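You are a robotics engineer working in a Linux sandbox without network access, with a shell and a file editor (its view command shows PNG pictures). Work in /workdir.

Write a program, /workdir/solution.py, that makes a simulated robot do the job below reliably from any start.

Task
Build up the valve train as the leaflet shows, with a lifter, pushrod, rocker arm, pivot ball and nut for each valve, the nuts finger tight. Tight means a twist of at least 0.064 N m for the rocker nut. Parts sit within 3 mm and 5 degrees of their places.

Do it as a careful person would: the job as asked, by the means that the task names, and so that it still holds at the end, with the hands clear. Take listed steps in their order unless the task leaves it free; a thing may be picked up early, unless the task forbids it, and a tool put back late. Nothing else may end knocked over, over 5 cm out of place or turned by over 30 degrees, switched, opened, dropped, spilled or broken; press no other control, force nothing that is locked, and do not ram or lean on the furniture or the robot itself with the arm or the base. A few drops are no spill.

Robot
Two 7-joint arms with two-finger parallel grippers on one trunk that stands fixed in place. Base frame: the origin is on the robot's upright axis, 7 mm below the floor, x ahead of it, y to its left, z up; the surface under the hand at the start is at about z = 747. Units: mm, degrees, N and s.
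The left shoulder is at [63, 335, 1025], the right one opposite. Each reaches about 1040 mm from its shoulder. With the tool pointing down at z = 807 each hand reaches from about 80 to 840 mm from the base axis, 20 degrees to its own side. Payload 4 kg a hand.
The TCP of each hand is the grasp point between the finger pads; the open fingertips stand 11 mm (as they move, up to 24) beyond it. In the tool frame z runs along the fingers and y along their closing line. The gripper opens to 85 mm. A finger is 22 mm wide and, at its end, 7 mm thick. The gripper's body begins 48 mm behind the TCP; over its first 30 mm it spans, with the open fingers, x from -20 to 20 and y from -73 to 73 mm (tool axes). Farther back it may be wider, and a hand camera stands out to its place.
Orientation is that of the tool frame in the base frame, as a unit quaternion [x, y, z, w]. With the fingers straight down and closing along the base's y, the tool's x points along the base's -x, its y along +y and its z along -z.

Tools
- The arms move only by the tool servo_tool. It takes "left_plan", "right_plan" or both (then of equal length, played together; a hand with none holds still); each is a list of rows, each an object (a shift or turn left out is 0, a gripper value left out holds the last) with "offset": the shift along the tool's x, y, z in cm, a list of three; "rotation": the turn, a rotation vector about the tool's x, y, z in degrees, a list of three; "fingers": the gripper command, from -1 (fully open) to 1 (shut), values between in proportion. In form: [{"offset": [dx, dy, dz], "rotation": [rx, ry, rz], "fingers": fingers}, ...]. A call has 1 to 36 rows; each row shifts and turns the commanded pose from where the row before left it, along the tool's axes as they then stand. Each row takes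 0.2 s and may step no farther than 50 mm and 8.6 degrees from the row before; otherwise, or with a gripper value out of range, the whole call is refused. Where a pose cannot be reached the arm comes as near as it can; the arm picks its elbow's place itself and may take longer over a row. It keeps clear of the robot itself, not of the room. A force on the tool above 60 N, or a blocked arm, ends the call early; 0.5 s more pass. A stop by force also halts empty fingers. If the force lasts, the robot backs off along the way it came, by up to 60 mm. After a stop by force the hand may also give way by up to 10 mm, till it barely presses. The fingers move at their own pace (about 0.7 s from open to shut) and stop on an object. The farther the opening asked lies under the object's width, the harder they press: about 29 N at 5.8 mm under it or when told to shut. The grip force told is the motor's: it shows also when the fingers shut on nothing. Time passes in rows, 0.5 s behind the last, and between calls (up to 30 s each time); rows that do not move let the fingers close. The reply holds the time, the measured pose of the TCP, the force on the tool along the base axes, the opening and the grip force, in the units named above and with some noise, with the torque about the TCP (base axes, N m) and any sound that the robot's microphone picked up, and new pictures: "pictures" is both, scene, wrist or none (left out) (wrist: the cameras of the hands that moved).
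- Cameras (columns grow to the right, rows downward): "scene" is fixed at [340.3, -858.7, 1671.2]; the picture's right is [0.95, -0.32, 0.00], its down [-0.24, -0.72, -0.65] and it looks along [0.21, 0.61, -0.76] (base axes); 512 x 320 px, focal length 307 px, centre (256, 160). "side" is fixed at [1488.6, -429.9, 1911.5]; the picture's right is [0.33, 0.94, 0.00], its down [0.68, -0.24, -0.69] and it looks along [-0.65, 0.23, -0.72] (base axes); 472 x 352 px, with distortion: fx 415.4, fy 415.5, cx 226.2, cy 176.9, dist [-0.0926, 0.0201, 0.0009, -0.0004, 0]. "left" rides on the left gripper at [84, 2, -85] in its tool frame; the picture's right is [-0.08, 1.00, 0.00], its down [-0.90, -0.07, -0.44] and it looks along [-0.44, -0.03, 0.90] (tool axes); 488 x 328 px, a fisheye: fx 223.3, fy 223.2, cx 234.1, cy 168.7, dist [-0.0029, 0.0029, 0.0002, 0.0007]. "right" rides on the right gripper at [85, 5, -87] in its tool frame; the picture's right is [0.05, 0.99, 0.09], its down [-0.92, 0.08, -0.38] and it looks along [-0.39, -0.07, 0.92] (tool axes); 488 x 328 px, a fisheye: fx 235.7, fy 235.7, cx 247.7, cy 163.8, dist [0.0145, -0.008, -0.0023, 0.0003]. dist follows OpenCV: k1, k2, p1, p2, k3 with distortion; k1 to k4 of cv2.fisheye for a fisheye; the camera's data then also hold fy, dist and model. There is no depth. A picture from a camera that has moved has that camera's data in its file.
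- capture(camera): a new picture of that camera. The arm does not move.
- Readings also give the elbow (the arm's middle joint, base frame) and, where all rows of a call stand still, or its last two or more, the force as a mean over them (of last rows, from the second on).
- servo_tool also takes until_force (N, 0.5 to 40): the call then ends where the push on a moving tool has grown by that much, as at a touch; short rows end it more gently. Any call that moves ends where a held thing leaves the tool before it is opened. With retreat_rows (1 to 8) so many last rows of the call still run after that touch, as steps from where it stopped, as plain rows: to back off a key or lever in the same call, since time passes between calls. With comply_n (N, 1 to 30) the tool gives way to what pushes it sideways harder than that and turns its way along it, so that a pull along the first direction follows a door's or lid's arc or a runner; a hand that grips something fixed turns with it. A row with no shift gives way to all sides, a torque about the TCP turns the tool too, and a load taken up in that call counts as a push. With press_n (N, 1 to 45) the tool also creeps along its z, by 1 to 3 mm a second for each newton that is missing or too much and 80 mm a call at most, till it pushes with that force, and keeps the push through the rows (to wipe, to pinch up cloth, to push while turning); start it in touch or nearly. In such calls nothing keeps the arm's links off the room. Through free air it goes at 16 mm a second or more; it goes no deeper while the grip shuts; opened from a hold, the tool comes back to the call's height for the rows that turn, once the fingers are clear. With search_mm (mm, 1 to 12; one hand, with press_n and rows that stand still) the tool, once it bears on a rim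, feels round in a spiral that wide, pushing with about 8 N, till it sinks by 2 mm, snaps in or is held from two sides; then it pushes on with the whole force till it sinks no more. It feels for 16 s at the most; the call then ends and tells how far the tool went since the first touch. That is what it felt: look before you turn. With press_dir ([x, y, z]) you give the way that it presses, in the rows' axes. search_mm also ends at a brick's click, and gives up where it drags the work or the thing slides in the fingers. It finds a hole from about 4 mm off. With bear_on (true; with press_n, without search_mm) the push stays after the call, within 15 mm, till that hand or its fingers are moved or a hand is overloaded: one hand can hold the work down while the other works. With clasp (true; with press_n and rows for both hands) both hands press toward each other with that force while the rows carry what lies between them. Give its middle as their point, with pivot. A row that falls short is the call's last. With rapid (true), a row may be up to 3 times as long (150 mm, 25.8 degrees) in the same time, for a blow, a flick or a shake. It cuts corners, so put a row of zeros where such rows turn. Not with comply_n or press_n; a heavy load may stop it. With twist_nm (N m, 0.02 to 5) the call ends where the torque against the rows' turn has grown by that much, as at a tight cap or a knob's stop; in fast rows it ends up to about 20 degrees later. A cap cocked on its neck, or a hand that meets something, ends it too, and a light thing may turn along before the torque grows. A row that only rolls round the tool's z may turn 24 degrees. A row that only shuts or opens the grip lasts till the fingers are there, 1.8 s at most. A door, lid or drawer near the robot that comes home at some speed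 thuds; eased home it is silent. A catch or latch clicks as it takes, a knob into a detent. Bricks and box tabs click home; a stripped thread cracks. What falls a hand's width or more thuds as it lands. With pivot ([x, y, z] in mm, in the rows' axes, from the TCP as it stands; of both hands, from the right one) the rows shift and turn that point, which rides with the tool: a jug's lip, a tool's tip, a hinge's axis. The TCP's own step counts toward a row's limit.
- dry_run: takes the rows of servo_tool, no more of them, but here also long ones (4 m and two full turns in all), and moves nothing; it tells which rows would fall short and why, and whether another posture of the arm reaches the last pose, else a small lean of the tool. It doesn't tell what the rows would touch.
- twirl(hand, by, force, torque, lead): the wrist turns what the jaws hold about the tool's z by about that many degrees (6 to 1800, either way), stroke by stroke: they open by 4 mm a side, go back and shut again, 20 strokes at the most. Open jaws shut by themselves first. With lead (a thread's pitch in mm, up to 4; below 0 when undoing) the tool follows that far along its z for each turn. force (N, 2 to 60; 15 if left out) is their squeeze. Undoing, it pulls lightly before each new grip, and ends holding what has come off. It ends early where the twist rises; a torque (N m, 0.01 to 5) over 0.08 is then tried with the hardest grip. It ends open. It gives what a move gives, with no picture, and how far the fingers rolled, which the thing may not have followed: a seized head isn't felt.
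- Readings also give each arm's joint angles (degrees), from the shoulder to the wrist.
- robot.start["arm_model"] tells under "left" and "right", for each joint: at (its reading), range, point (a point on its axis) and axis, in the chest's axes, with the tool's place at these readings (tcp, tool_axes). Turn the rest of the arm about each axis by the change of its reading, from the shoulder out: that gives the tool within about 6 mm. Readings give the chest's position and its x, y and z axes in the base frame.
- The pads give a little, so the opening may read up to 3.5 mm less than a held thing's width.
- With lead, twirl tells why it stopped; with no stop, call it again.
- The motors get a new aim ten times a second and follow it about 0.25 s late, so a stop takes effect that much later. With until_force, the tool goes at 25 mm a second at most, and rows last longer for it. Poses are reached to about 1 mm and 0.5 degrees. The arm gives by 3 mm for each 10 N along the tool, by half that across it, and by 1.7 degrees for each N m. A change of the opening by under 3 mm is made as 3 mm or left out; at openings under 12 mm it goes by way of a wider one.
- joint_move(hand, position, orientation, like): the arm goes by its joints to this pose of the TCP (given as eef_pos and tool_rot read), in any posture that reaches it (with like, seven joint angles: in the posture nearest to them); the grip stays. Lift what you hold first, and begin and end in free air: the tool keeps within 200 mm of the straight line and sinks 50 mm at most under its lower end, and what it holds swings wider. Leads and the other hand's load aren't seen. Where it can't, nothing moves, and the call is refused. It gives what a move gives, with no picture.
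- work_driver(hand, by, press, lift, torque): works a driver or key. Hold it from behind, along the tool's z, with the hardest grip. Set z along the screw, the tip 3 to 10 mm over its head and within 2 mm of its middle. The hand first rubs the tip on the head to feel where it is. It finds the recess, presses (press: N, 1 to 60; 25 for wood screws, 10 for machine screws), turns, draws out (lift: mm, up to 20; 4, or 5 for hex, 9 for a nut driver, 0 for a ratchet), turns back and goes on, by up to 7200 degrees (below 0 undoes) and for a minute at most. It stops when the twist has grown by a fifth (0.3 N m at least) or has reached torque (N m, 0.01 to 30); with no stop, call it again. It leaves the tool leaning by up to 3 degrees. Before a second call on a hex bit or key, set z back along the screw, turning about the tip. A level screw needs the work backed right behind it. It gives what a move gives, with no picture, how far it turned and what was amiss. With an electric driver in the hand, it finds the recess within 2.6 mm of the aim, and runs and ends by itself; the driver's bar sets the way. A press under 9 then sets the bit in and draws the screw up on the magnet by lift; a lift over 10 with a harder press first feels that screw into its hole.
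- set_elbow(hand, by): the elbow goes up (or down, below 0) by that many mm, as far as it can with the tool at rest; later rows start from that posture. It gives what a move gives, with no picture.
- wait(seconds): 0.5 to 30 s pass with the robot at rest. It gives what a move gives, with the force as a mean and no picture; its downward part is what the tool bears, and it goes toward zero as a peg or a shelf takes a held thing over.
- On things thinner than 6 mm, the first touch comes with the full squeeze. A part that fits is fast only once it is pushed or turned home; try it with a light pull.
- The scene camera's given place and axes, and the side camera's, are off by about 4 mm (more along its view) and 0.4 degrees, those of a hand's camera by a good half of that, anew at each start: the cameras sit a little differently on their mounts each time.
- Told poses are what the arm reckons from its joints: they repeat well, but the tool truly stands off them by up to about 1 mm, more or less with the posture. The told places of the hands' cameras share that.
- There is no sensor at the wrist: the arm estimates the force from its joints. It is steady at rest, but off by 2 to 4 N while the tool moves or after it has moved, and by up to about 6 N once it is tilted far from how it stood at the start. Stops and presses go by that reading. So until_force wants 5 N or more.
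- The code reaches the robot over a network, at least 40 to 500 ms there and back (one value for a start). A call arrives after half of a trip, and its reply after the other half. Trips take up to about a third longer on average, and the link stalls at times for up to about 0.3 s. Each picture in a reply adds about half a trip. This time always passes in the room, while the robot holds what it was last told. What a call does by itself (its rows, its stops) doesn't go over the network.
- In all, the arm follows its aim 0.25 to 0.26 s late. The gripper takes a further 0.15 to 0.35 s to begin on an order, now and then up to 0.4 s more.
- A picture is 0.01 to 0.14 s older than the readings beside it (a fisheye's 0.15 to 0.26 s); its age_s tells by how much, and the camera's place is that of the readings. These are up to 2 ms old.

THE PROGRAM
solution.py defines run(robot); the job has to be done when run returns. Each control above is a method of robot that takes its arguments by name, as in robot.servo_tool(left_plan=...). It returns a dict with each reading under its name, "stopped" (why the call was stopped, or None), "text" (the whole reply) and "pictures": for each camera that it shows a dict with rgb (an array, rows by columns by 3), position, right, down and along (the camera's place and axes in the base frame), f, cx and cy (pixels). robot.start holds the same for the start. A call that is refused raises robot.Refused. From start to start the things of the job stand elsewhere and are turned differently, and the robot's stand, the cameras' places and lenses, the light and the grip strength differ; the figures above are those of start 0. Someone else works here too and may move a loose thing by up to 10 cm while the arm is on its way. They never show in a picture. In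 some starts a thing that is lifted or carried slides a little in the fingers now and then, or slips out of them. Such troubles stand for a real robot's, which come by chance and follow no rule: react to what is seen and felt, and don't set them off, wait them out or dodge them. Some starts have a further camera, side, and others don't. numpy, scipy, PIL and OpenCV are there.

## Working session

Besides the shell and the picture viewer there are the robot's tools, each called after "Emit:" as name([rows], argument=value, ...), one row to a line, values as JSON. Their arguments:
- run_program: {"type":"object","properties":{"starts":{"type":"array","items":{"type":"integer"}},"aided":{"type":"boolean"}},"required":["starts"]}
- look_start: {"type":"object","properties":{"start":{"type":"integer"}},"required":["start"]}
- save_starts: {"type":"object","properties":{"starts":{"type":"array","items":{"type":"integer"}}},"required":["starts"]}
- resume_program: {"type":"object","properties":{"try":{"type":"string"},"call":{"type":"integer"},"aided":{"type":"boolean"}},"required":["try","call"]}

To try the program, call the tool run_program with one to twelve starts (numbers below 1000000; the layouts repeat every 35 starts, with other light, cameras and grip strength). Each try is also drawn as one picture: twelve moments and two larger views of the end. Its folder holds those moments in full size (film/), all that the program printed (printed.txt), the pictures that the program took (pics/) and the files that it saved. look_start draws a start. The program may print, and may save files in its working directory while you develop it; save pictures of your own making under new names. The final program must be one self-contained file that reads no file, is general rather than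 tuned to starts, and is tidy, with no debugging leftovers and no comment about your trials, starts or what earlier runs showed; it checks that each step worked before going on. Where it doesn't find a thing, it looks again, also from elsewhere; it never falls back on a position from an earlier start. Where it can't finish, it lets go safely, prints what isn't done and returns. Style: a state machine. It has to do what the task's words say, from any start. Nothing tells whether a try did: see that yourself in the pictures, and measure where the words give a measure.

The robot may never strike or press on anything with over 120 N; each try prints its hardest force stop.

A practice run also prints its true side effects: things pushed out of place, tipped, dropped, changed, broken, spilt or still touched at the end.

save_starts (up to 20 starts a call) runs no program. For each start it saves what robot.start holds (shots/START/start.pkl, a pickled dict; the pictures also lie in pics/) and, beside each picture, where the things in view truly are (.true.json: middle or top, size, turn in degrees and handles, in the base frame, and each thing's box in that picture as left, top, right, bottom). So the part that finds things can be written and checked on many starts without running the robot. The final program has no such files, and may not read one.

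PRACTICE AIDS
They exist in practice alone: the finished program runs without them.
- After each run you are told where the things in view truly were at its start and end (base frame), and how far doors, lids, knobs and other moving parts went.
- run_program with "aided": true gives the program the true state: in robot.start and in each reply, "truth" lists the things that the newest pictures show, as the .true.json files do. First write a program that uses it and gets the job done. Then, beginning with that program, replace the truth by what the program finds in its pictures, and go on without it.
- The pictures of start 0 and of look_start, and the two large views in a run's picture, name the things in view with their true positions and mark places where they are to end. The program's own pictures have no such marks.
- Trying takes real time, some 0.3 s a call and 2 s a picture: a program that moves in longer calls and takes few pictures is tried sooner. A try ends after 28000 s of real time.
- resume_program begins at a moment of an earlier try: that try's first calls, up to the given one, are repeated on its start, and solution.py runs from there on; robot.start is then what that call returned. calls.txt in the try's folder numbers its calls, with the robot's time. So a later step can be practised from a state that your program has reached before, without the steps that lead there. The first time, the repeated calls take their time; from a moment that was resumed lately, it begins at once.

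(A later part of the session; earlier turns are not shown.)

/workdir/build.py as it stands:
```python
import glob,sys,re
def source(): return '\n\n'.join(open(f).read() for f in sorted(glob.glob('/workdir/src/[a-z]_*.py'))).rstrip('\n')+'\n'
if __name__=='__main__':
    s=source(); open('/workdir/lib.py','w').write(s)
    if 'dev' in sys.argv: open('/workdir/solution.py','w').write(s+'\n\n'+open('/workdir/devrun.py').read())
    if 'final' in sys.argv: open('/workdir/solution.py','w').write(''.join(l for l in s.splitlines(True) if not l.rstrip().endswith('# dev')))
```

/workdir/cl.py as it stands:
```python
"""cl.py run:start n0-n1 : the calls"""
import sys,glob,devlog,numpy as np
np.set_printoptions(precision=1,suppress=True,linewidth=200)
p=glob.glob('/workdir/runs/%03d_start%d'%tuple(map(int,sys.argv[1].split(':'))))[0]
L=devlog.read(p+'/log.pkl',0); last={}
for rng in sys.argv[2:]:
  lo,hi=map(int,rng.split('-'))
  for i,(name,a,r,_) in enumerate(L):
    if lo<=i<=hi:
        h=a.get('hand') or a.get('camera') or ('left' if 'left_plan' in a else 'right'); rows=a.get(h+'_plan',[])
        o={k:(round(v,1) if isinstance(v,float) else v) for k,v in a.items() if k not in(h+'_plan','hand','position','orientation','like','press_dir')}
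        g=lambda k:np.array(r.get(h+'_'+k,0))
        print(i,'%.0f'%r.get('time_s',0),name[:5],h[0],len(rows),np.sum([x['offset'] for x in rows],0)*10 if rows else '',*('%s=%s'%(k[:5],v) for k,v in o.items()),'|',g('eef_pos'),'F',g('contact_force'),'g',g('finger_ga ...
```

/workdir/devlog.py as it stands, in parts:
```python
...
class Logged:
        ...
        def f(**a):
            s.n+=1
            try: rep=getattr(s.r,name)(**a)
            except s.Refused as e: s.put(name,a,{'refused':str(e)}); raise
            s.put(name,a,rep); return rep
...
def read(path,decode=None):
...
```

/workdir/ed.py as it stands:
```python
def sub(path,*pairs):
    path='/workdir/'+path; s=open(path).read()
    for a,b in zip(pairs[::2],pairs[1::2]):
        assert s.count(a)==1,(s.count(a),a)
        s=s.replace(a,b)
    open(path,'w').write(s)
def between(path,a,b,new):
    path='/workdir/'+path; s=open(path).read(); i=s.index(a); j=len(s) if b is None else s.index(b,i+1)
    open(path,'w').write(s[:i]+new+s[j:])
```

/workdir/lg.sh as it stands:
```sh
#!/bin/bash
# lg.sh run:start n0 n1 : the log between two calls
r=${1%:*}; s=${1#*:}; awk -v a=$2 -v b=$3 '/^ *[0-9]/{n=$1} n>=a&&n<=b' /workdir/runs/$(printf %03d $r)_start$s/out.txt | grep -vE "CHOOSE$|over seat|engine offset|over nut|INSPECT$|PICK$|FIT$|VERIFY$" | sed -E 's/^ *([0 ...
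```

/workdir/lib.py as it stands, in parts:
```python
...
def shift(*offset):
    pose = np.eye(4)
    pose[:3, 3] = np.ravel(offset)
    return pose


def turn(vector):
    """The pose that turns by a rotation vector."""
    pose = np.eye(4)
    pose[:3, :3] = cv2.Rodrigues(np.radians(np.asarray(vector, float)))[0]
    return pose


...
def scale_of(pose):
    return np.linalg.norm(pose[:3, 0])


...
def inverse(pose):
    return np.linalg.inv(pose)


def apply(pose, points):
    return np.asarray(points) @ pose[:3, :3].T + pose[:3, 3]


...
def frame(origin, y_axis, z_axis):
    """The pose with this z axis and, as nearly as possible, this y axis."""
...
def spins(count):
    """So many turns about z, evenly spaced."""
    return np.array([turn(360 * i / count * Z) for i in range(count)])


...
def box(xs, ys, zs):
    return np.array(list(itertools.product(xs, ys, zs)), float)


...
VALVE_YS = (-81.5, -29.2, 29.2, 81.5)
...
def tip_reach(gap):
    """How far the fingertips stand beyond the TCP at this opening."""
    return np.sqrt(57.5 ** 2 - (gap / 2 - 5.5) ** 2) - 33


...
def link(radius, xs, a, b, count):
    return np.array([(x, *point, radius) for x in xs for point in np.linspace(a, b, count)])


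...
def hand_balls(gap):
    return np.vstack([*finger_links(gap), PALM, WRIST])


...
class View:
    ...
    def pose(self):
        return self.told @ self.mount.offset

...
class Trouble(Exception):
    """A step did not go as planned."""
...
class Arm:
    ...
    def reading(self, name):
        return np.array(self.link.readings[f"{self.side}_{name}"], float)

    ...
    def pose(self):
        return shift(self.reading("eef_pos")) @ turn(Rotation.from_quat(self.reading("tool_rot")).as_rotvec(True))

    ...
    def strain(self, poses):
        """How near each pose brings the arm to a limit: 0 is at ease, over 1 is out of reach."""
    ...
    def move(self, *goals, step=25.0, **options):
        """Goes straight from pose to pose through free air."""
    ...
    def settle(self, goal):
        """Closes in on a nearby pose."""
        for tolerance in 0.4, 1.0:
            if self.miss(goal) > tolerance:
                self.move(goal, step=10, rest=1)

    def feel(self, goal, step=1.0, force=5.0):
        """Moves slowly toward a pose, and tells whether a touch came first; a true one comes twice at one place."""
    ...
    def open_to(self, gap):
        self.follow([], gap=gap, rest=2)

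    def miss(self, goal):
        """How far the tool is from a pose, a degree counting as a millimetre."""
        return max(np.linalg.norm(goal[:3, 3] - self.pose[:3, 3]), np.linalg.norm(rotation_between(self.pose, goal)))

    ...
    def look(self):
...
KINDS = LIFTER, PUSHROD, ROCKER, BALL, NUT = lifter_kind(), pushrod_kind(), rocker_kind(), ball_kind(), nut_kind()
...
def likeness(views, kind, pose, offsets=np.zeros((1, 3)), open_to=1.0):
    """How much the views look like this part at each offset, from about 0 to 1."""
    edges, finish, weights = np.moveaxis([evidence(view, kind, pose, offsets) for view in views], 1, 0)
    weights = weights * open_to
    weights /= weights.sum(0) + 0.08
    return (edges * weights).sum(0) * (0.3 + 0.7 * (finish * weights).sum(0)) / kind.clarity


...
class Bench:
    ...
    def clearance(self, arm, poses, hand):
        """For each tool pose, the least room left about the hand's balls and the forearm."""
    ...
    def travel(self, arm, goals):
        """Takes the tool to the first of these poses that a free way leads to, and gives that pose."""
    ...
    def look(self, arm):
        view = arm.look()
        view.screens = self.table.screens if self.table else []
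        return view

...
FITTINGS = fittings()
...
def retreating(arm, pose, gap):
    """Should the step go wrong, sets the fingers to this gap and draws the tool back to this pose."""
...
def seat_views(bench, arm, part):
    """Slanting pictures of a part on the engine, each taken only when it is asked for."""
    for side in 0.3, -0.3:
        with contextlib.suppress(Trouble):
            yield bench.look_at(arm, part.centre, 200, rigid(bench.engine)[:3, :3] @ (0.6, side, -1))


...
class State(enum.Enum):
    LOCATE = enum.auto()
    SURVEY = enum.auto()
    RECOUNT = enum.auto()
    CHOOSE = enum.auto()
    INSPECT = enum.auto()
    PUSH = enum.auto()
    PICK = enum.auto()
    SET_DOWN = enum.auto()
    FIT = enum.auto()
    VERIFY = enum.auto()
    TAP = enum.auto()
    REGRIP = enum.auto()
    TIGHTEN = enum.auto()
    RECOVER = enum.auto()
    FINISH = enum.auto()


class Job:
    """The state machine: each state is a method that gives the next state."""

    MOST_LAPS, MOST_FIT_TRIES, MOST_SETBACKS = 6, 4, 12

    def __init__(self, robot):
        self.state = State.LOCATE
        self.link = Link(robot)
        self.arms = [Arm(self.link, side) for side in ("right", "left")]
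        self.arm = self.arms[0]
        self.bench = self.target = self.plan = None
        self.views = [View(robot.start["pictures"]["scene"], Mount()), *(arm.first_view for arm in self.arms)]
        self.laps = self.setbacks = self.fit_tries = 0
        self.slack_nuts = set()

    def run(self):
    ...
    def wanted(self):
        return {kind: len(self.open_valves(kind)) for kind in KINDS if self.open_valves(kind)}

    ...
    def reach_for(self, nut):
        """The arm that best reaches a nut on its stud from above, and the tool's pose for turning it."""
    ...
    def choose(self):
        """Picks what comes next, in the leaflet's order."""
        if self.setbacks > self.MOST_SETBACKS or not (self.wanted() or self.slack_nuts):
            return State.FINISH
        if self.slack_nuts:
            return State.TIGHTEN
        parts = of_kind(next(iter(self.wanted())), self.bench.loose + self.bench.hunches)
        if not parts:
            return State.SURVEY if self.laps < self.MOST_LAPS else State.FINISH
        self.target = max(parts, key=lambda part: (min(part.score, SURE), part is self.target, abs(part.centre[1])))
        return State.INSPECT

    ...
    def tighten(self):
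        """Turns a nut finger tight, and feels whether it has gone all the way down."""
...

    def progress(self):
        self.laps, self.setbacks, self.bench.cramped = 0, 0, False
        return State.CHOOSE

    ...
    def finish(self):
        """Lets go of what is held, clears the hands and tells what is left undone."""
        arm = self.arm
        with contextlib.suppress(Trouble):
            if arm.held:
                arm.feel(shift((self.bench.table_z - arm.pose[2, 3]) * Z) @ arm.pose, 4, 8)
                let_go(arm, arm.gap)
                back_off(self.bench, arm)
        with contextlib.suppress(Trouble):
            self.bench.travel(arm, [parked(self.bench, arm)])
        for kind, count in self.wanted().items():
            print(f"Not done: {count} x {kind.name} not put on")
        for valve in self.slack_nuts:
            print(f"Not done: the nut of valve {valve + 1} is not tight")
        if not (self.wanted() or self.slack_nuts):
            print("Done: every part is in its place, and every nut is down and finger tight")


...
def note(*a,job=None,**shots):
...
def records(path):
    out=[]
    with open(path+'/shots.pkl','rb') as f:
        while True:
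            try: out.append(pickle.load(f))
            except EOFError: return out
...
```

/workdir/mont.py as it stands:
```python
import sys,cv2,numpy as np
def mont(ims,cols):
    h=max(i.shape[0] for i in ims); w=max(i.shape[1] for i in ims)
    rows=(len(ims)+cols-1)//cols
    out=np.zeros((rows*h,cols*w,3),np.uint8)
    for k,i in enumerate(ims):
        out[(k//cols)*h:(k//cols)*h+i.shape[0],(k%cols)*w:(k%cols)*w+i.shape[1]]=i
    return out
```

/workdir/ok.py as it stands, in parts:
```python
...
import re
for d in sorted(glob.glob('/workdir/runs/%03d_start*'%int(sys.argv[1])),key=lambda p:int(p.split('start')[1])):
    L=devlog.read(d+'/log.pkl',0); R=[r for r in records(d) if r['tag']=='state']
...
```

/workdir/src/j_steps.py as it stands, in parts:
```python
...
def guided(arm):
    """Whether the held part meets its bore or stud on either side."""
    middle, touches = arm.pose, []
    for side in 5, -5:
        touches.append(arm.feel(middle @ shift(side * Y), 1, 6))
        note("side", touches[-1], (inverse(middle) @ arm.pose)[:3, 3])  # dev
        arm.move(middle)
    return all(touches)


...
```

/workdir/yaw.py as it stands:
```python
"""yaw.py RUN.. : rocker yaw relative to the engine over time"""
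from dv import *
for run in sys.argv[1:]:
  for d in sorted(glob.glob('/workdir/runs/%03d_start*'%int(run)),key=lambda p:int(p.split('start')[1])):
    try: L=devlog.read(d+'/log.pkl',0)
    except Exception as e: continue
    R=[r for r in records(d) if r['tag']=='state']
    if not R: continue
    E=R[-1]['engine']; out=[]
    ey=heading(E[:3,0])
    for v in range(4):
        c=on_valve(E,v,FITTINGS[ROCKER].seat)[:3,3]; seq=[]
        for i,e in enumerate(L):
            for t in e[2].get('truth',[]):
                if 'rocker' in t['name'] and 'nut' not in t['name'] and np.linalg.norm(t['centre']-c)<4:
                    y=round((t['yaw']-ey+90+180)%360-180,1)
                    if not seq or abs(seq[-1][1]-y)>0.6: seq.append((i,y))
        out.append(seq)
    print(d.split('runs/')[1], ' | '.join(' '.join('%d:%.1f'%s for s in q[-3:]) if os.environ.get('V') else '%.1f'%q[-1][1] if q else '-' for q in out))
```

```bash
cd /workdir && python - <<'E'
import devlog,numpy as np,glob
np.set_printoptions(precision=0,suppress=True,linewidth=200)
L=devlog.read('runs/036_start87/log.pkl',0)
for i in (812,813,814,815,825,826): print(i,L[i][2]['right_joint angles'],L[i][2]['right_elbow'],L[i][2]['left_elbow'],L[i][2]['left_eef_pos'])
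print(L[815][2]['text'][:1500])
for d in sorted(glob.glob('runs/036_*'))[:7]:
    L=devlog.read(d+'/log.pkl',0); out=[]
    for i,e in enumerate(L):
        if e[0]=='twirl':
            h=e[1]['hand']; a=np.array(L[i-1][2][h+'_joint angles']); b=np.array(e[2][h+'_joint angles'])
            out.append(('| %s %.0f'%(h[0],a[6]) if L[i-1][0]!='twirl' else '')+' %.0f>%.0f(%.0f,%.0fs)'%(e[2]['fingers rolled'],b[6],b[2]-a[2],e[2]['time_s']-L[i-1][2]['time_s']))
    print(d[-3:],''.join(out))
E
```

```text
812 [34.9, 31.3, -1.5, 71.6, 0.8, 77.2, 97.5] [242.1, -209.1, 1383.9] [103.2, 426.0, 1432.0] [237.7, 710.4, 1133.0]
813 [45.7, 31.5, 18.3, 73.1, -10.7, 76.8, -73.9] [219.1, -175.9, 1383.1] [103.2, 426.0, 1432.0] [237.7, 710.3, 1133.0]
814 [41.1, 31.0, 10.7, 73.8, -7.2, 75.3, -76.7] [228.0, -191.1, 1385.0] [103.2, 426.0, 1432.0] [237.7, 710.3, 1133.0]
815 [72.2, 44.3, 72.1, 78.4, -43.5, 87.5, -4.8] [160.1, -49.0, 1322.1] [103.2, 426.0, 1432.0] [237.7, 710.4, 1132.9]
825 [35.2, 31.1, -1.0, 71.9, 0.8, 76.9, 97.6] [241.1, -208.8, 1385.2] [103.2, 426.0, 1432.0] [237.7, 710.3, 1133.0]
826 [45.5, 31.1, 16.7, 73.2, -8.6, 76.4, -42.4] [217.1, -178.1, 1383.9] [103.2, 426.0, 1432.0] [237.7, 710.3, 1133.0]
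time_s: 2389.3
left_eef_pos: [237.7, 710.4, 1132.9]
left_tool_rot: [0.844, 0.537, 0.002, 0.002]
left_contact_force: [1.5, -0.7, -0.6]
left_mean force: [1.52, -0.65, -0.53]
left_moment: [0.33, 0.5, 0.09]
left_finger_gap: 37.6
left_grip_force: 0.0
left_joint angles: [-63.1, 14.4, 3.2, 73.7, -1.1, 91.9, 1.2]
left_elbow: [103.2, 426.0, 1432.0]
right_eef_pos: [465.3, -18.1, 987.6]
right_tool_rot: [1.0, -0.016, -0.013, -0.014]
right_contact_force: [0.4, -1.0, 0.6]
right_mean force: [-0.14, -0.62, 0.97]
right_moment: [0.43, 0.17, 0.08]
right_finger_gap: 0.0
right_grip_force: 33.9
right_joint angles: [72.2, 44.3, 72.1, 78.4, -43.5, 87.5, -4.8]
right_elbow: [160.1, -49.0, 1322.1]
chest position: [-0.0, 0.0, 1025.0]
chest axes: [[1.0, 0.0, 0.0], [0.0, 1.0, 0.0], [0.0, 0.0, 1.0]]
fingers rolled: 340.0
strokes: 8
stopped: the grip shut on nothing
107 | r 92 720>-81(20,50s) 720>-83(-5,58s) 582>-97(1,55s)| r 60 720>-108(29,50s) 720>-110(-3,58s) 611>-34(-20,63s)| r 100 720>-72(22,50s) 720>-75(-5,58s) 602>-111(8,56s)| r 96 720>-77(19,50s) 720>-79(-5,59s) 640>-22(-15,65s)
117 | r 104 720>-63(32,50s) 720>-63(-0,59s) 720>-64(1,59s) 427>-81(4,42s)| r 61 720>-102(42,51s) 720>-103(-1,59s) 720>-103(-0,60s) 450>-30(-15,51s)| r 69 720>-98(34,49s) 720>-97(0,60s) 720>-97(-0,59s) 412>-125(8,42s)| r 86 720>-82(31,50s) 720>-82(-0,60s) 720>-82(-0,59s) 432>-105(7,42s)
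t83 | l -52 720>125(-15,49s) 720>126(2,58s) 352>96(4,40s)| l -100 720>77(-14,55s) 720>77(2,64s) 350>17(8,42s)| r 69 720>-108(15,49s) 720>-108(-1,58s) 347>-65(-5,40s)| r 110 720>-68(12,49s) 720>-69(-3,58s) 540>-18(-6,53s)
t84 | r 54 720>-122(19,56s) 720>-122(-2,58s) 326>-42(-11,38s)| r 104 720>-71(15,50s) 720>-73(-5,58s) 335>1(-14,40s)| r 108 720>-66(18,50s) 720>-67(-6,58s) 319>3(-15,39s)| r 54 720>-117(28,50s) 720>-118(-2,57s) 362>-84(-8,40s)
t85 | r 88 720>-86(18,49s) 720>-88(-4,58s) 620>-2(-18,62s)| l -82 720>84(-31,49s) 720>85(3,58s) 683>20(17,65s)| l -78 720>86(-34,48s) 720>88(3,57s) 633>14(20,62s)| r 91 720>-81(19,49s) 720>-83(-5,58s) 632>-12(-19,63s)
t86 | r 108 720>-64(24,50s) 720>-64(0,59s) 720>-64(0,59s) 246>-81(6,28s)| r 83 720>-81(46,51s) 720>-81(-0,61s) 720>-81(-0,60s) 236>-86(5,29s)| r 76 720>-88(42,51s) 720>-88(0,60s) 720>-88(-0,61s) 226>-97(6,29s)| r 99 720>-67(37,51s) 720>-67(-0,60s) 720>-67(-1,60s) 246>-77(4,29s)
t87 | r 109 720>-65(15,50s) 720>-68(-8,58s) 720>-68(-2,59s) 190>-35(-9,27s)| r 64 720>-102(35,51s) 720>-103(-0,62s) 720>-103(-0,62s) 181>-70(-4,28s)| r 103 720>-65(30,51s) 720>-66(-1,61s) 720>-66(1,61s) 194>-36(-5,28s)| r 98 720>-74(20,50s) 720>-77(-8,60s) 340>-5(61,64s)| r 98 483>-42(18,42s)
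```

```bash
cd /workdir && cat ok.py; cat > t80.py <<'E'
"""rocker offset along and across, against a frame fitted to the true lifters and balls"""
from dv import *
rows=[]
for d in sorted(sum((glob.glob('/workdir/runs/%03d_start*'%int(a)) for a in sys.argv[1:]),[])):
    try: L=devlog.read(d+'/log.pkl',0); E=[r for r in records(d) if r['tag']=='state'][-1]['engine']
    except Exception: continue
    s=scale_of(E); got={}
    for i,e in enumerate(L):
        for t in e[2].get('truth',[]):
            for K in KINDS:
                if K.name in t['name']:
                    for v in range(4):
                        o=s*(apply(inverse(E),np.array(t['centre'],float))-(shift(0,VALVE_YS[v],0)@FITTINGS[K].seat)[:3,3])
                        if np.linalg.norm(o)<6: got.setdefault((K,v),[]).append(o)
    ref=[got[k][-1] for k in got if k[0] in(LIFTER,BALL,NUT)]
    if len(ref)<6: continue
    m=np.mean(ref,0)
    for (K,v),o in got.items(): rows.append((KINDS.index(K),*(o[-1]-m),*(o[min(3,len(o)-1)]-m),int(d.split('runs/')[1][:3]),int(d.split('start')[1]),v))
A=np.array(rows)
for k,K in enumerate(KINDS):
    B=A[A[:,0]==k]; print(K.name,len(B),'mean',B[:,1:4].mean(0).round(2),'sd',B[:,1:4].std(0).round(2),'norm pct',np.percentile(np.linalg.norm(B[:,1:4],axis=1),[50,90,99,100]).round(1))
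B=A[A[:,0]==2]; print(np.histogram(B[:,1],np.arange(-3,3.1,.5))[0]); print(B[np.argsort(-np.linalg.norm(B[:,1:4],axis=1))[:10]].round(1))
E
python t80.py 26 27 28 30 32 36
```

```text
"""ok.py RUN : end state by the last truth seen at each seat; slips"""
from dv import *
import re
for d in sorted(glob.glob('/workdir/runs/%03d_start*'%int(sys.argv[1])),key=lambda p:int(p.split('start')[1])):
    L=devlog.read(d+'/log.pkl',0); R=[r for r in records(d) if r['tag']=='state']
    if not R: print(d,'no table'); continue
    E=R[-1]['engine']; bad=[]; worst=0
    for k in KINDS:
        for v in range(4):
            c=on_valve(E,v,FITTINGS[k].seat)[:3,3]; last=None
            for i,e in enumerate(L):
                for t in e[2].get('truth',[]):
                    if k.name in t['name'] and not(k is ROCKER and 'nut' in t['name']) and np.linalg.norm(t['centre']-c)<22: last=(i,t)
            if last is None:
                if k is not NUT: bad.append(f'{k.name}{v} unseen')
                continue
            off=np.linalg.norm(last[1]['centre']-c); tilt=last[1].get('tilt',0)
            if k in(PUSHROD,NUT): tilt=min(tilt,180-tilt)
            tilt=abs(tilt-16*(k is PUSHROD))
            if k is not NUT and (off>2.6 or tilt>4): bad.append(f'{k.name}{v} @{last[0]} off {off:.1f} tilt {tilt:.0f}')
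            elif k is not NUT: worst=max(worst,off)
    slips=[]
    for i,e in enumerate(L):
        if 'left the tool' in str(e[2].get('stopped')):
            h='left' if 'left hand' in e[2]['stopped'] else 'right'; slips.append('%d:%s'%(i,apply(inverse(rigid(E)),e[2][h+'_eef_pos']).round().astype(int)))
    print(d.split('start')[1],'worst %.1f'%worst,bad or 'OK','slips',*slips)
lifter 232 mean [ 0.01 -0.02 -0.27] sd [0.31 0.31 0.19] norm pct [0.5 0.7 0.9 1.1]
pushrod 232 mean [-0.17  0.04 -0.35] sd [0.32 0.43 0.32] norm pct [0.7 1.  1.2 1.2]
rocker arm 232 mean [ 0.17  0.1  -0.05] sd [0.85 0.51 0.37] norm pct [0.9 1.6 2.1 2.3]
pivot ball 231 mean [-0.01  0.02  0.27] sd [0.39 0.38 0.25] norm pct [0.6 0.9 1.2 1.2]
nut 7 mean [-0.   -0.03  0.18] sd [0.24 0.34 0.26] norm pct [0.5 0.6 0.7 0.7]
[ 0  1 10 16 25 42 45 54 34  5  0  0]
[[ 2.   1.6  1.5 -0.7  1.6  1.5 -0.7 36.  92.   3. ]
 [ 2.   1.2  1.8 -0.1  0.2 -0.1 -0.1 27.  39.   0. ]
 [ 2.  -2.1 -0.3  0.  -2.1 -0.3  0.  27.  32.   0. ]
 [ 2.   1.9 -0.2 -0.4  1.9 -0.2 -0.4 36.  88.   0. ]
 [ 2.  -1.8 -0.5 -0.7 -1.8 -0.5 -0.7 30.  64.   3. ]
 [ 2.   1.6  1.   0.4  1.6  1.   0.4 36.  89.   3. ]
 [ 2.  -1.7  0.9  0.2 -1.7  0.9  0.2 30.  66.   3. ]
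 [ 2.  -1.6  0.9 -0.5 -1.6  0.9 -0.5 26.  27.   2. ]
 [ 2.   1.4  1.1  0.5  1.4  1.1  0.5 36.  90.   3. ]
 [ 2.  -1.8 -0.4 -0.2 -1.8 -0.4 -0.2 27.  41.   0. ]]
```

```bash
cd /workdir && grep -n -A22 "^def likeness" src/*.py | cut -d- -f3- | cut -c1-130; grep -n -A16 "^def refine" src/*.py | cut -d- -f3- | cut -c1-130
cat > x1.py <<'E'
b=job.bench; arm=job.arm
def skew(view,rocker):
    view.screens=[(p.kind.shape,p.pose) for p in b.fitted.values() if p.kind is NUT]
    angles=np.arange(-12,12.1); offsets=box(np.arange(-2.1,2.2,0.7),np.arange(-2.1,2.2,0.7),(0,))
    scores=[likeness([view],ROCKER,rocker.pose@turn(a*Z),offsets).max() for a in angles]
    return angles[np.argmax(scores)],round(max(scores),2),round(scores[12],2)
def truth(p): return [(t['centre'],t['yaw'],t.get('tilt')) for t in job.link.readings.get('truth',[]) if np.linalg.norm((t['centre']-p.centre)[:2])<12]
v=arm.look(); print('here',[skew(v,b.fitted[ROCKER,k]) for k in range(4)],truth(b.fitted[ROCKER,2]))
for k in 0,1,3,2:
    r=b.fitted[ROCKER,k]
    for v in seat_views(b,arm,r): print(k,skew(v,r),truth(r)); note('skew',shot=(v,r))
r=b.fitted[ROCKER,2]; s=scale_of(b.engine)
tools=frame(apply(r.pose,(10,0,1)),r.pose[:3,1],-Z)@spins(2)@shift(-tip_reach(26)*Z)
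print(arm.strain(tools),b.clearance(arm,tools,hand_balls(42)))
tool=tools[arm.strain(tools).argmin()]
arm.open_to(40*s); above=b.travel(arm,[tool@shift(-40*Z)]); arm.settle(above); print(arm.feel(tool,4,8),arm.miss(tool))
arm.open_to(0); print(arm.gap,arm.reading('contact_force')); v=arm.look(); print(truth(r)); arm.open_to(40*s); arm.move(above)
for v in seat_views(b,arm,r): print(skew(v,r),truth(r))
job.slack_nuts.add(2); print(job.tighten())
for v in seat_views(b,arm,r): print(skew(v,r),truth(r))
E
echo "036_start87 831 x1.py" > resume.txt; sed -n 828,835p runs/036_start87/calls.txt
```

```text
src/g_finding.py:47:def likeness(views, kind, pose, offsets=np.zeros((1, 3)), open_to=1.0):
    """How much the views look like this part at each offset, from about 0 to 1."""
    edges, finish, weights = np.moveaxis([evidence(view, kind, pose, offsets) for view in views], 1, 0)
    weights = weights * open_to
    weights /= weights.sum(0) + 0.08
    return (edges * weights).sum(0) * (0.3 + 0.7 * (finish * weights).sum(0)) / kind.clarity


def best_views(views, points, count):
    """The nearest views that show the points."""
    def merit(view):
        shown = view.sample(view.project(points))[1]
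        shown[shown] = view.unscreened(points[shown])
        return shown.mean() / np.linalg.norm(view.eye - points.mean(0)) ** 2

    rated = sorted(((merit(view), i) for i, view in enumerate(views)), reverse=True)
    return [views[i] for value, i in rated[:count] if value > 0]


def refine(views, part, reaches, leeway=(5, 5, 3, 8, 8, 20)):
    """The part, moved onto its edges in the pictures."""
    def place(values):
        return shift(values[:3]) @ turn_about(part.centre, values[3:]) @ part.pose
src/g_finding.py:66:def refine(views, part, reaches, leeway=(5, 5, 3, 8, 8, 20)):
    """The part, moved onto its edges in the pictures."""
    def place(values):
        return shift(values[:3]) @ turn_about(part.centre, values[3:]) @ part.pose

    def sights(values):
        pose = place(values)
        return [(view, part.kind.shape, camera @ pose) for view, camera in zip(views, cameras)]

    cameras = [inverse(view.pose) for view in views]
    pose = place(align(sights, np.zeros(6), leeway, reaches))
    return Part(part.kind, pose, likeness(views, part.kind, pose)[0])


def marked_cells(views, table, cells, height, images):
    """The cells over which, at this height, most of the nearer views show a mark in their images."""
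    total, weights = 0, 1e-3
828 2451.3 s servo_tool
829 2455.7 s servo_tool
830 2457.2 s servo_tool
831 2458.2 s servo_tool
832 2459.2 s servo_tool
833 2462.5 s joint_move
834 2465.7 s joint_move
835 2466.5 s servo_tool
```

Emit:
resume_program(try="036_start87", call=831, aided=true)

```text
start 87: the program ran to its end; ended at 2579 s after 64 calls; force stops 0; side effects: none; picture: runs/037_start87/film.png
truly, at the start (base frame, mm): hydraulic lifter middle [316.0, 3.0, 761.0], turned 59.0 degrees; pushrod middle [445.0, 296.0, 819.0], turned -91.0 degrees; pressed rocker arm middle [495.0, -194.0, 752.0], turned 88.0 degrees; pivot ball middle [320.0, -53.0, 740.0], turned -141.0 degrees; hydraulic lifter middle [472.0, 281.0, 771.0], turned -126.0 degrees; pushrod middle [444.0, 243.0, 819.0], turned -91.0 degrees; pressed rocker arm middle [278.0, -232.0, 743.0], turned -168.0 degrees; pivot ball middle [476.0, -400.0, 750.0], turned -29.0 degrees; hydraulic lifter middle [519.0, 231.0, 761.0], turned 173.0 degrees; pushrod middle [443.0, 189.0, 819.0], turned -91.0 degrees; pressed rocker arm middle [290.0, -123.0, 743.0], turned -40.0 degrees; pivot ball middle [623.0, -85.0, 740.0], turned -38.0 degrees; hydraulic lifter middle [327.0, 311.0, 771.0], turned -159.0 degrees; pushrod middle [441.0, 136.0, 819.0], turned -91.0 degrees; pressed rocker arm middle [473.0, -510.0, 743.0], turned 141.0 degrees; pivot ball middle [318.0, -368.0, 743.0], turned 135.0 degrees
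truly, at the end (base frame, mm): hydraulic lifter middle [422.0, 35.0, 790.0], turned -47.0 degrees; pushrod middle [437.0, -138.0, 881.0], turned 102.0 degrees; pressed rocker arm middle [491.0, -22.0, 954.0], turned -92.0 degrees; pivot ball middle [484.0, -22.0, 954.0], turned -72.0 degrees; hydraulic lifter middle [419.0, -83.0, 790.0], turned 54.0 degrees; pushrod middle [438.0, -83.0, 881.0], turned 139.0 degrees; pressed rocker arm middle [486.0, -140.0, 954.0], turned -91.0 degrees; pivot ball middle [482.0, -140.0, 954.0], turned 57.0 degrees; hydraulic lifter middle [421.0, -21.0, 790.0], turned -60.0 degrees; pushrod middle [440.0, -21.0, 881.0], turned 106.0 degrees; pressed rocker arm middle [490.0, -85.0, 954.0], turned -91.0 degrees; pivot ball middle [482.0, -84.0, 954.0], turned -37.0 degrees; hydraulic lifter middle [418.0, -138.0, 790.0], turned 88.0 degrees; pushrod middle [441.0, 34.0, 881.0], turned 104.0 degrees; pressed rocker arm middle [491.0, 33.0, 954.0], turned -90.0 degrees; pivot ball middle [486.0, 33.0, 954.0], turned -42.0 degrees
```

```bash
cd /workdir && cut -c1-210 runs/037_start87/out.txt
```

```text
here [(-2.0, 1.04, 1.0), (0.0, 0.9, 0.9), (7.0, 1.14, 0.82), (1.0, 0.97, 0.95)] [([492.0, -22.0, 954.0], -84.0, 1), ([485.0, -22.0, 954.0], -66.0, 1)]
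0 (0.0, 0.95, 0.95) [([486.0, -140.0, 954.0], -91.0, 1), ([482.0, -140.0, 954.0], 57.0, 1)]
 837 2469   2      skew
0 (0.0, 0.88, 0.88) [([486.0, -140.0, 954.0], -91.0, 1), ([482.0, -140.0, 954.0], 57.0, 1)]
 839 2472   2      skew
1 (0.0, 1.07, 1.07) [([490.0, -85.0, 954.0], -91.0, 1), ([482.0, -84.0, 954.0], -37.0, 1)]
 841 2475   2      skew
1 (0.0, 0.93, 0.93) [([490.0, -85.0, 954.0], -91.0, 1), ([482.0, -84.0, 954.0], -37.0, 1)]
 843 2477   2      skew
3 (1.0, 0.96, 0.96) [([491.0, 33.0, 954.0], -90.0, 1), ([486.0, 33.0, 954.0], -42.0, 1)]
 845 2480   2      skew
3 (1.0, 0.95, 0.93) [([491.0, 33.0, 954.0], -90.0, 1), ([486.0, 33.0, 954.0], -42.0, 1)]
 848 2485   3      skew
2 (8.0, 1.07, 0.75) [([492.0, -22.0, 954.0], -84.0, 1), ([485.0, -22.0, 954.0], -66.0, 1)]
 851 2490   3      skew
2 (8.0, 1.02, 0.86) [([492.0, -22.0, 954.0], -84.0, 1), ([485.0, -22.0, 954.0], -66.0, 1)]
 854 2495   3      skew
[0.3 0. ] [7.1 7.1]
False 0.4594681880194854
28.1 [ 0.4 -1.   1.6]
[([491.0, -22.0, 954.0], -92.0, 1), ([484.0, -22.0, 954.0], -72.0, 1)]
(0.0, 1.11, 1.11) [([491.0, -22.0, 954.0], -92.0, 1), ([484.0, -22.0, 954.0], -72.0, 1)]
(0.0, 1.04, 1.04) [([491.0, -22.0, 954.0], -92.0, 1), ([484.0, -22.0, 954.0], -72.0, 1)]
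 871 2526   3      lean 0 right
 877 2541   3      engine offset [-0.3 -0.5 -0. ]
 881 2557   3      twirl 2.0 [-0.4 -0.4  0.5] [ 35.  31.   0.  74.   0.  75. -45.] the twist at the wrist rose to the torque asked for
 885 2563   3      nut top -0.7
State.CHOOSE
(-1.0, 1.05, 1.04) [([491.0, -22.0, 954.0], -92.0, 1), ([484.0, -22.0, 954.0], -72.0, 1)]
(-1.0, 0.99, 0.96) [([491.0, -22.0, 954.0], -92.0, 1), ([484.0, -22.0, 954.0], -72.0, 1)]
```

```bash
cd /workdir && python - <<'E'
from ed import *
open('/workdir/src/j_steps.py','a').write('''

def skew(view, rocker, nut):
    """How far a picture shows a rocker arm turned under its nut."""
    view.screens = [(nut.kind.shape, nut.pose)]
    offsets = box(np.arange(-2.1, 2.2, 0.7), np.arange(-2.1, 2.2, 0.7), (0,))
    angle = max(range(-12, 13), key=lambda angle: likeness([view], ROCKER, rocker.pose @ turn(angle * Z), offsets).max())
    note("skew", angle, shot=(view, rocker))  # dev
    return angle


def pinch_square(bench, arm, rocker):
    """Squares a rocker arm by shutting the fingers on its sides."""
    opening = 40 * scale_of(bench.engine)
    pitches = np.array([turn(angle * Y) @ spin for angle in (0, 10, -10, 20, -20) for spin in spins(2)])
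    tools = frame(apply(rocker.pose, 10 * X + 2 * Z), rocker.pose[:3, 1], -Z) @ pitches @ shift(-tip_reach(26) * Z)
    hovers = tools @ shift(-40 * Z)
    arm.open_to(opening)
    above = bench.travel(arm, hovers[np.maximum(arm.strain(tools), arm.strain(hovers)) < 0.95])
    arm.settle(above)
    with retreating(arm, above, opening):
        if arm.feel(above @ shift(40 * Z), 4, 8):
            raise Trouble("the fingers met something on their way round the rocker arm")
    arm.open_to(0)
    arm.open_to(opening)
    arm.move(above, step=10)
''')
sub('src/j_steps.py','''    angle = max(range(-12, 13), key=lambda angle: likeness([view], ROCKER, rocker.pose @ turn(angle * Z), offsets).max())
    note("skew", angle, shot=(view, rocker))  # dev
    return angle
''','''    angles = np.arange(-12, 13)
    scores = [likeness([view], ROCKER, rocker.pose @ turn(angle * Z), offsets).max() for angle in angles]
    note("skew", angles[np.argmax(scores)], "%.2f" % max(scores), shot=(view, rocker))  # dev
    return angles[np.argmax(scores)]
''')
sub('src/k_job.py',
'''    RECOVER = enum.auto()
''','''    SQUARE = enum.auto()
    RECOVER = enum.auto()
''',
'''    MOST_LAPS, MOST_FIT_TRIES, MOST_SETBACKS = 6, 4, 12
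''','''    MOST_LAPS, MOST_FIT_TRIES, MOST_SQUARINGS, MOST_SETBACKS = 6, 4, 3, 12
''',
'''        self.laps = self.setbacks = self.fit_tries = 0
        self.slack_nuts = set()
''','''        self.laps = self.setbacks = self.fit_tries = self.squarings = 0
        self.slack_nuts, self.unchecked_rockers = set(), set(range(len(VALVE_YS)))
''',
'''        if self.setbacks > self.MOST_SETBACKS or not (self.wanted() or self.slack_nuts):
            return State.FINISH
        if self.slack_nuts:
            return State.TIGHTEN
''','''        if self.setbacks > self.MOST_SETBACKS:
            return State.FINISH
        if self.slack_nuts:
            return State.TIGHTEN
        if not self.wanted():
            return State.SQUARE if self.unchecked_rockers and self.squarings < self.MOST_SQUARINGS else State.FINISH
''',
'''    def progress(self):
''','''    def square(self):
        """Looks whether the rocker arms still lie square; a skewed one is pinched straight and its nut tried again."""
        self.squarings += 1
        for valve in sorted(self.unchecked_rockers, reverse=self.arm.side == "left"):
            rocker, nut = self.bench.fitted[ROCKER, valve], self.bench.fitted[NUT, valve]
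            arm, _ = self.reach_for(nut)
            if any(abs(skew(view, rocker, nut)) <= 3 for view in seat_views(self.bench, arm, rocker)):
                self.unchecked_rockers.remove(valve)
            else:
                print(f"SQUARE: the rocker arm of valve {valve + 1} does not show square")
                pinch_square(self.bench, arm, rocker)
                self.slack_nuts.add(valve)
        return State.CHOOSE

    def progress(self):
''',
'''        if not (self.wanted() or self.slack_nuts):
            print("Done: every part is in its place, and every nut is down and finger tight")
''','''        if self.unchecked_rockers:
            print(f"Not done: {len(self.unchecked_rockers)} x rocker arm not seen square under a tight nut")
        if not (self.wanted() or self.slack_nuts or self.unchecked_rockers):
            print("Done: every part is in its place, and every nut is down and finger tight")
''')
E
python build.py dev && python -c "import solution" && awk 'length>120 && !/# dev$/' lib.py; ./lg.sh 36:107 715 790 150 | grep -v -E "hover|touch|gap"; ./lg.sh 36:90 770 800 150;  ./lg.sh 36:88 112 135 150
```

```text
720 in hand [-1.2 -0.9] -1.25 0.57
724 lowered [ 0.2 0. 10.1] [ 0.7 -1.4 1.8]
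725 searched [-4.1 -0.9 3.6] [ 0.7 -1. -0.1] it sank and bears again, or is held fro
727 side True [-0.1 0.5 -0.3]
730 side False [-0.1 -0.2 0. ]
FIT: the pivot ball does not go down into its place
734 trouble 
734 RECOVER
738 in hand [ 0.6 -3.6] -25.0 1.04
FIT: the pivot ball has turned in the fingers
738 trouble 
738 RECOVER
745 in hand [-0. 0.] 0.0 0.89
747 lowered [ 0. -0.1 -0.2] [-0.5 -0.2 -0.1]
750 seated 0.94 [-0.2 -0.4 0.2] [ 0. -0.1 -0.2]
755 inspect nut [ 400.1 -460.9 738.9] 0.96 [(([ 0.5, -0.5, -0. ]), 1.54)]
755 plan r c32 p-20 r-0 w17 o15 v3
776 in hand [-0.6 0. ] 1.25 0.68
778 lowered [ 0.2 -0.7 2.4] [ 1.6 -2.5 5. ]
783 seated 1.09 [-0.3 0.1 -0.5] [-0. -0.3 -0.5]
783 TIGHTEN
783 lean 0 right
770 in hand [-0. 0.9] -3.75 0.93
773 lowered [-0.1 -0.3 11. ] [-4.1 0.7 2.6]
774 searched [-0.9 0.6 1.7] [-5.5 2.1 2.6] it sank and bears again, or is held fro
775 side False [ 0. 0.3 -0. ]
778 side True [ 0.1 -0.1 0. ]
FIT: the nut does not go down into its place
782 trouble 
782 RECOVER
786 in hand [0.6 0. ] 0.0 0.68
790 lowered [-0.7 0.3 1.8] [-3. 1. 2.3]
795 seated 0.91 [-0.3 0.3 -1.5] [ 0. 0. 15.]
795 TIGHTEN
795 lean 0 right
114 in hand [-0. 0.] 0.0 0.79
116 lowered [ 0. -0.4 23.4] [-1.5 -1.1 1.6]
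117 searched [-1.1 -0.7 -5.7] [-4.1 0.9 4.2] 
118 side False [-0.1 1. -0.4]
121 side True [-0.4 0. 0. ]
FIT: the lifter does not go down into its place
125 trouble 
125 RECOVER
129 in hand [-0. 0.] 2.5 0.86
131 lowered [-0.1 -0.4 0.6] [-1.2 -3.2 0.4]
134 seated 0.90 [0.2 0.4 0.4] [-0.1 0.1 0. ]
```

```bash
cd /workdir && grep -h " side " runs/036_*/out.txt | cut -c15-70 | paste - - | head -30; python cl.py 36:88 117-123 | cut -c1-190
python - <<'E'
from ed import *
sub('src/j_steps.py','''    middle, touches = arm.pose, []
    for side in 5, -5:
        touches.append(arm.feel(middle @ shift(side * Y), 1, 6))
        note("side", touches[-1], (inverse(middle) @ arm.pose)[:3, 3])  # dev
        arm.move(middle)
    return all(touches)
''','''    middle, plays = arm.pose, []
    for side in 5, -5:
        arm.feel(middle @ shift(side * Y), 1, 6)
        plays.append(arm.miss(middle))
        note("side", (inverse(middle) @ arm.pose)[:3, 3])  # dev
        arm.move(middle)
    return max(plays) < 3.5
''')
E
```

```text
     side True [-0.1  0.5 -0.3]	     side False [-0.1 -0.2  0. ]
     side True [ 0.  0. -0.]	     side True [-0.1  0.1 -0. ]
     side True [ 0.8  0.5 -0.3]	     side True [-0.1 -0.4 -0.2]
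     side True [-0.1  0.6 -0.6]	     side True [-0.2 -0.3 -0.5]
     side False [-0.1  1.  -0.4]	     side True [-0.4  0.   0. ]
     side True [ 0.2  0.4 -0.1]	     side True [ 0.1 -0.5 -0.1]
     side False [ 0.   0.3 -0. ]	     side True [ 0.1 -0.1  0. ]
     side True [0. 0. 0.]	     side True [-0.  -0.1  0. ]
     side True [ 0.  0. -0.]	     side True [ 0.  0. -0.]
     side True [0. 0. 0.]	     side True [ 0.  -0.1 -0. ]
117 289 servo l 3 [0 0 0] press=7 searc=3 | [453.8 -44.9 836.7] F [-4.1  0.9  4.2] g 22.4 
118 290 servo l 5 [0. 5. 0.] until=6 | [453.6 -43.9 837.1] F [-1.8 -4.4  1.6] g 22.4 
119 291 servo l 2 [ 0. -5.  0.] | [454.2 -44.7 836.9] F [-4.2  1.5  3.3] g 22.4 
120 293 servo l 6 [ 0.5 -5.1  0.1] until=6 | [454.2 -44.7 836.9] F [-1.9  0.8  3.3] g 22.4 stopped in row 4 (left hand): the force on the too
121 294 servo l 6 [ 0.5 -5.1  0.1] until=6 | [454.2 -44.8 836.8] F [-1.9 -0.1  2.6] g 22.4 stopped in row 3 (left hand): the force on the too
122 295 servo l 1 [ 0.4 -0.  -0. ] | [453.9 -44.6 836.9] F [-2.8 -1.4  5.8] g 22.4 
123 296 servo l 5 [-13.2  -0.7 -40.1] | [454.8 -44.2 877. ] F [ 0.6 -0.6 -0.7] g 22.0 
```

```bash
cd /workdir && python build.py dev && python -c "import solution" && echo "036_start87 831 CHOOSE" > resume.txt
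```

```text
(no output)
```

Emit:
resume_program(try="036_start87", call=831, aided=true)

```text
start 87: the program ran to its end; ended at 2558 s after 48 calls; force stops 0; side effects: none; picture: runs/038_start87/film.png
truly, at the start (base frame, mm): hydraulic lifter middle [316.0, 3.0, 761.0], turned 59.0 degrees; pushrod middle [445.0, 296.0, 819.0], turned -91.0 degrees; pressed rocker arm middle [495.0, -194.0, 752.0], turned 88.0 degrees; pivot ball middle [320.0, -53.0, 740.0], turned -141.0 degrees; hydraulic lifter middle [472.0, 281.0, 771.0], turned -126.0 degrees; pushrod middle [444.0, 243.0, 819.0], turned -91.0 degrees; pressed rocker arm middle [278.0, -232.0, 743.0], turned -168.0 degrees; pivot ball middle [476.0, -400.0, 750.0], turned -29.0 degrees; hydraulic lifter middle [519.0, 231.0, 761.0], turned 173.0 degrees; pushrod middle [443.0, 189.0, 819.0], turned -91.0 degrees; pressed rocker arm middle [290.0, -123.0, 743.0], turned -40.0 degrees; pivot ball middle [623.0, -85.0, 740.0], turned -38.0 degrees; hydraulic lifter middle [327.0, 311.0, 771.0], turned -159.0 degrees; pushrod middle [441.0, 136.0, 819.0], turned -91.0 degrees; pressed rocker arm middle [473.0, -510.0, 743.0], turned 141.0 degrees; pivot ball middle [318.0, -368.0, 743.0], turned 135.0 degrees
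truly, at the end (base frame, mm):
```

```bash
cd /workdir && cut -c1-150 runs/038_start87/out.txt; V=1 python yaw.py 38; python build.py final && python -c "import solution" && awk 'length>120' solution.py; grep -n -E "note\(|inject|describe|traceback" solution.py; python -m pyflakes solution.py 2>/dev/null; wc -l solution.py; sed -n 1,30p solution.py; cp solution.py final_b.py
```

```text
 831 2458   0  CHOOSE
 831 2458   0  SQUARE
 831 2458   0      lean 0 right
 836 2468   1      skew 0 0.95
 836 2468   1      lean 0 right
 838 2470   1      skew -1 1.06
 838 2470   1      lean 0 right
 840 2473   1      skew 7 1.02
 843 2478   1      skew 8 1.04
SQUARE: the rocker arm of valve 3 does not show square
 854 2506   1      lean 0 right
 856 2509   1      skew 1 1.01
 856 2509   1  CHOOSE
 856 2509   1  TIGHTEN
 856 2509   1      lean 0 right
 860 2517   1      engine offset [-0.2 -0.3  0. ]
 864 2533   1      twirl 2.0 [-0.6 -0.4  0.4] [ 36.  32.   0.  73.  -0.  76. -48.] the twist at the wrist rose to the torque asked for
 868 2539   1      nut top -0.5
 869 2540   1  CHOOSE
 869 2540   1  SQUARE
 869 2540   1      lean 0 right
 874 2548   1      skew -2 1.09
 874 2548   1  CHOOSE
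 874 2548   1  FINISH
Done: every part is in its place, and every nut is down and finger tight
038_start87 370:0.4 | 447:0.4 | 422:0.4 815:7.4 852:-0.6 | 338:0.4 602:1.4
2653 solution.py
"""Builds up a four-valve train: lifters, pushrods, rocker arms, pivot balls and nuts.

Units are mm and degrees. A pose is a 4 x 4 matrix in the robot's base frame; the pose of a
thing also carries the common scale of the engine and its parts, which the cameras measure.
"""
import contextlib
import copy
import enum
import functools
import heapq
import itertools
from dataclasses import dataclass, replace

import cv2
import numpy as np
from scipy import ndimage
from scipy.spatial import ConvexHull
from scipy.spatial.transform import Rotation

# ---------------------------------------------------------------------------- geometry

X, Y, Z = np.eye(3)


def unit(v):
    return v / (np.linalg.norm(v, axis=-1, keepdims=True) + 1e-12)


def shift(*offset):
    pose = np.eye(4)
```

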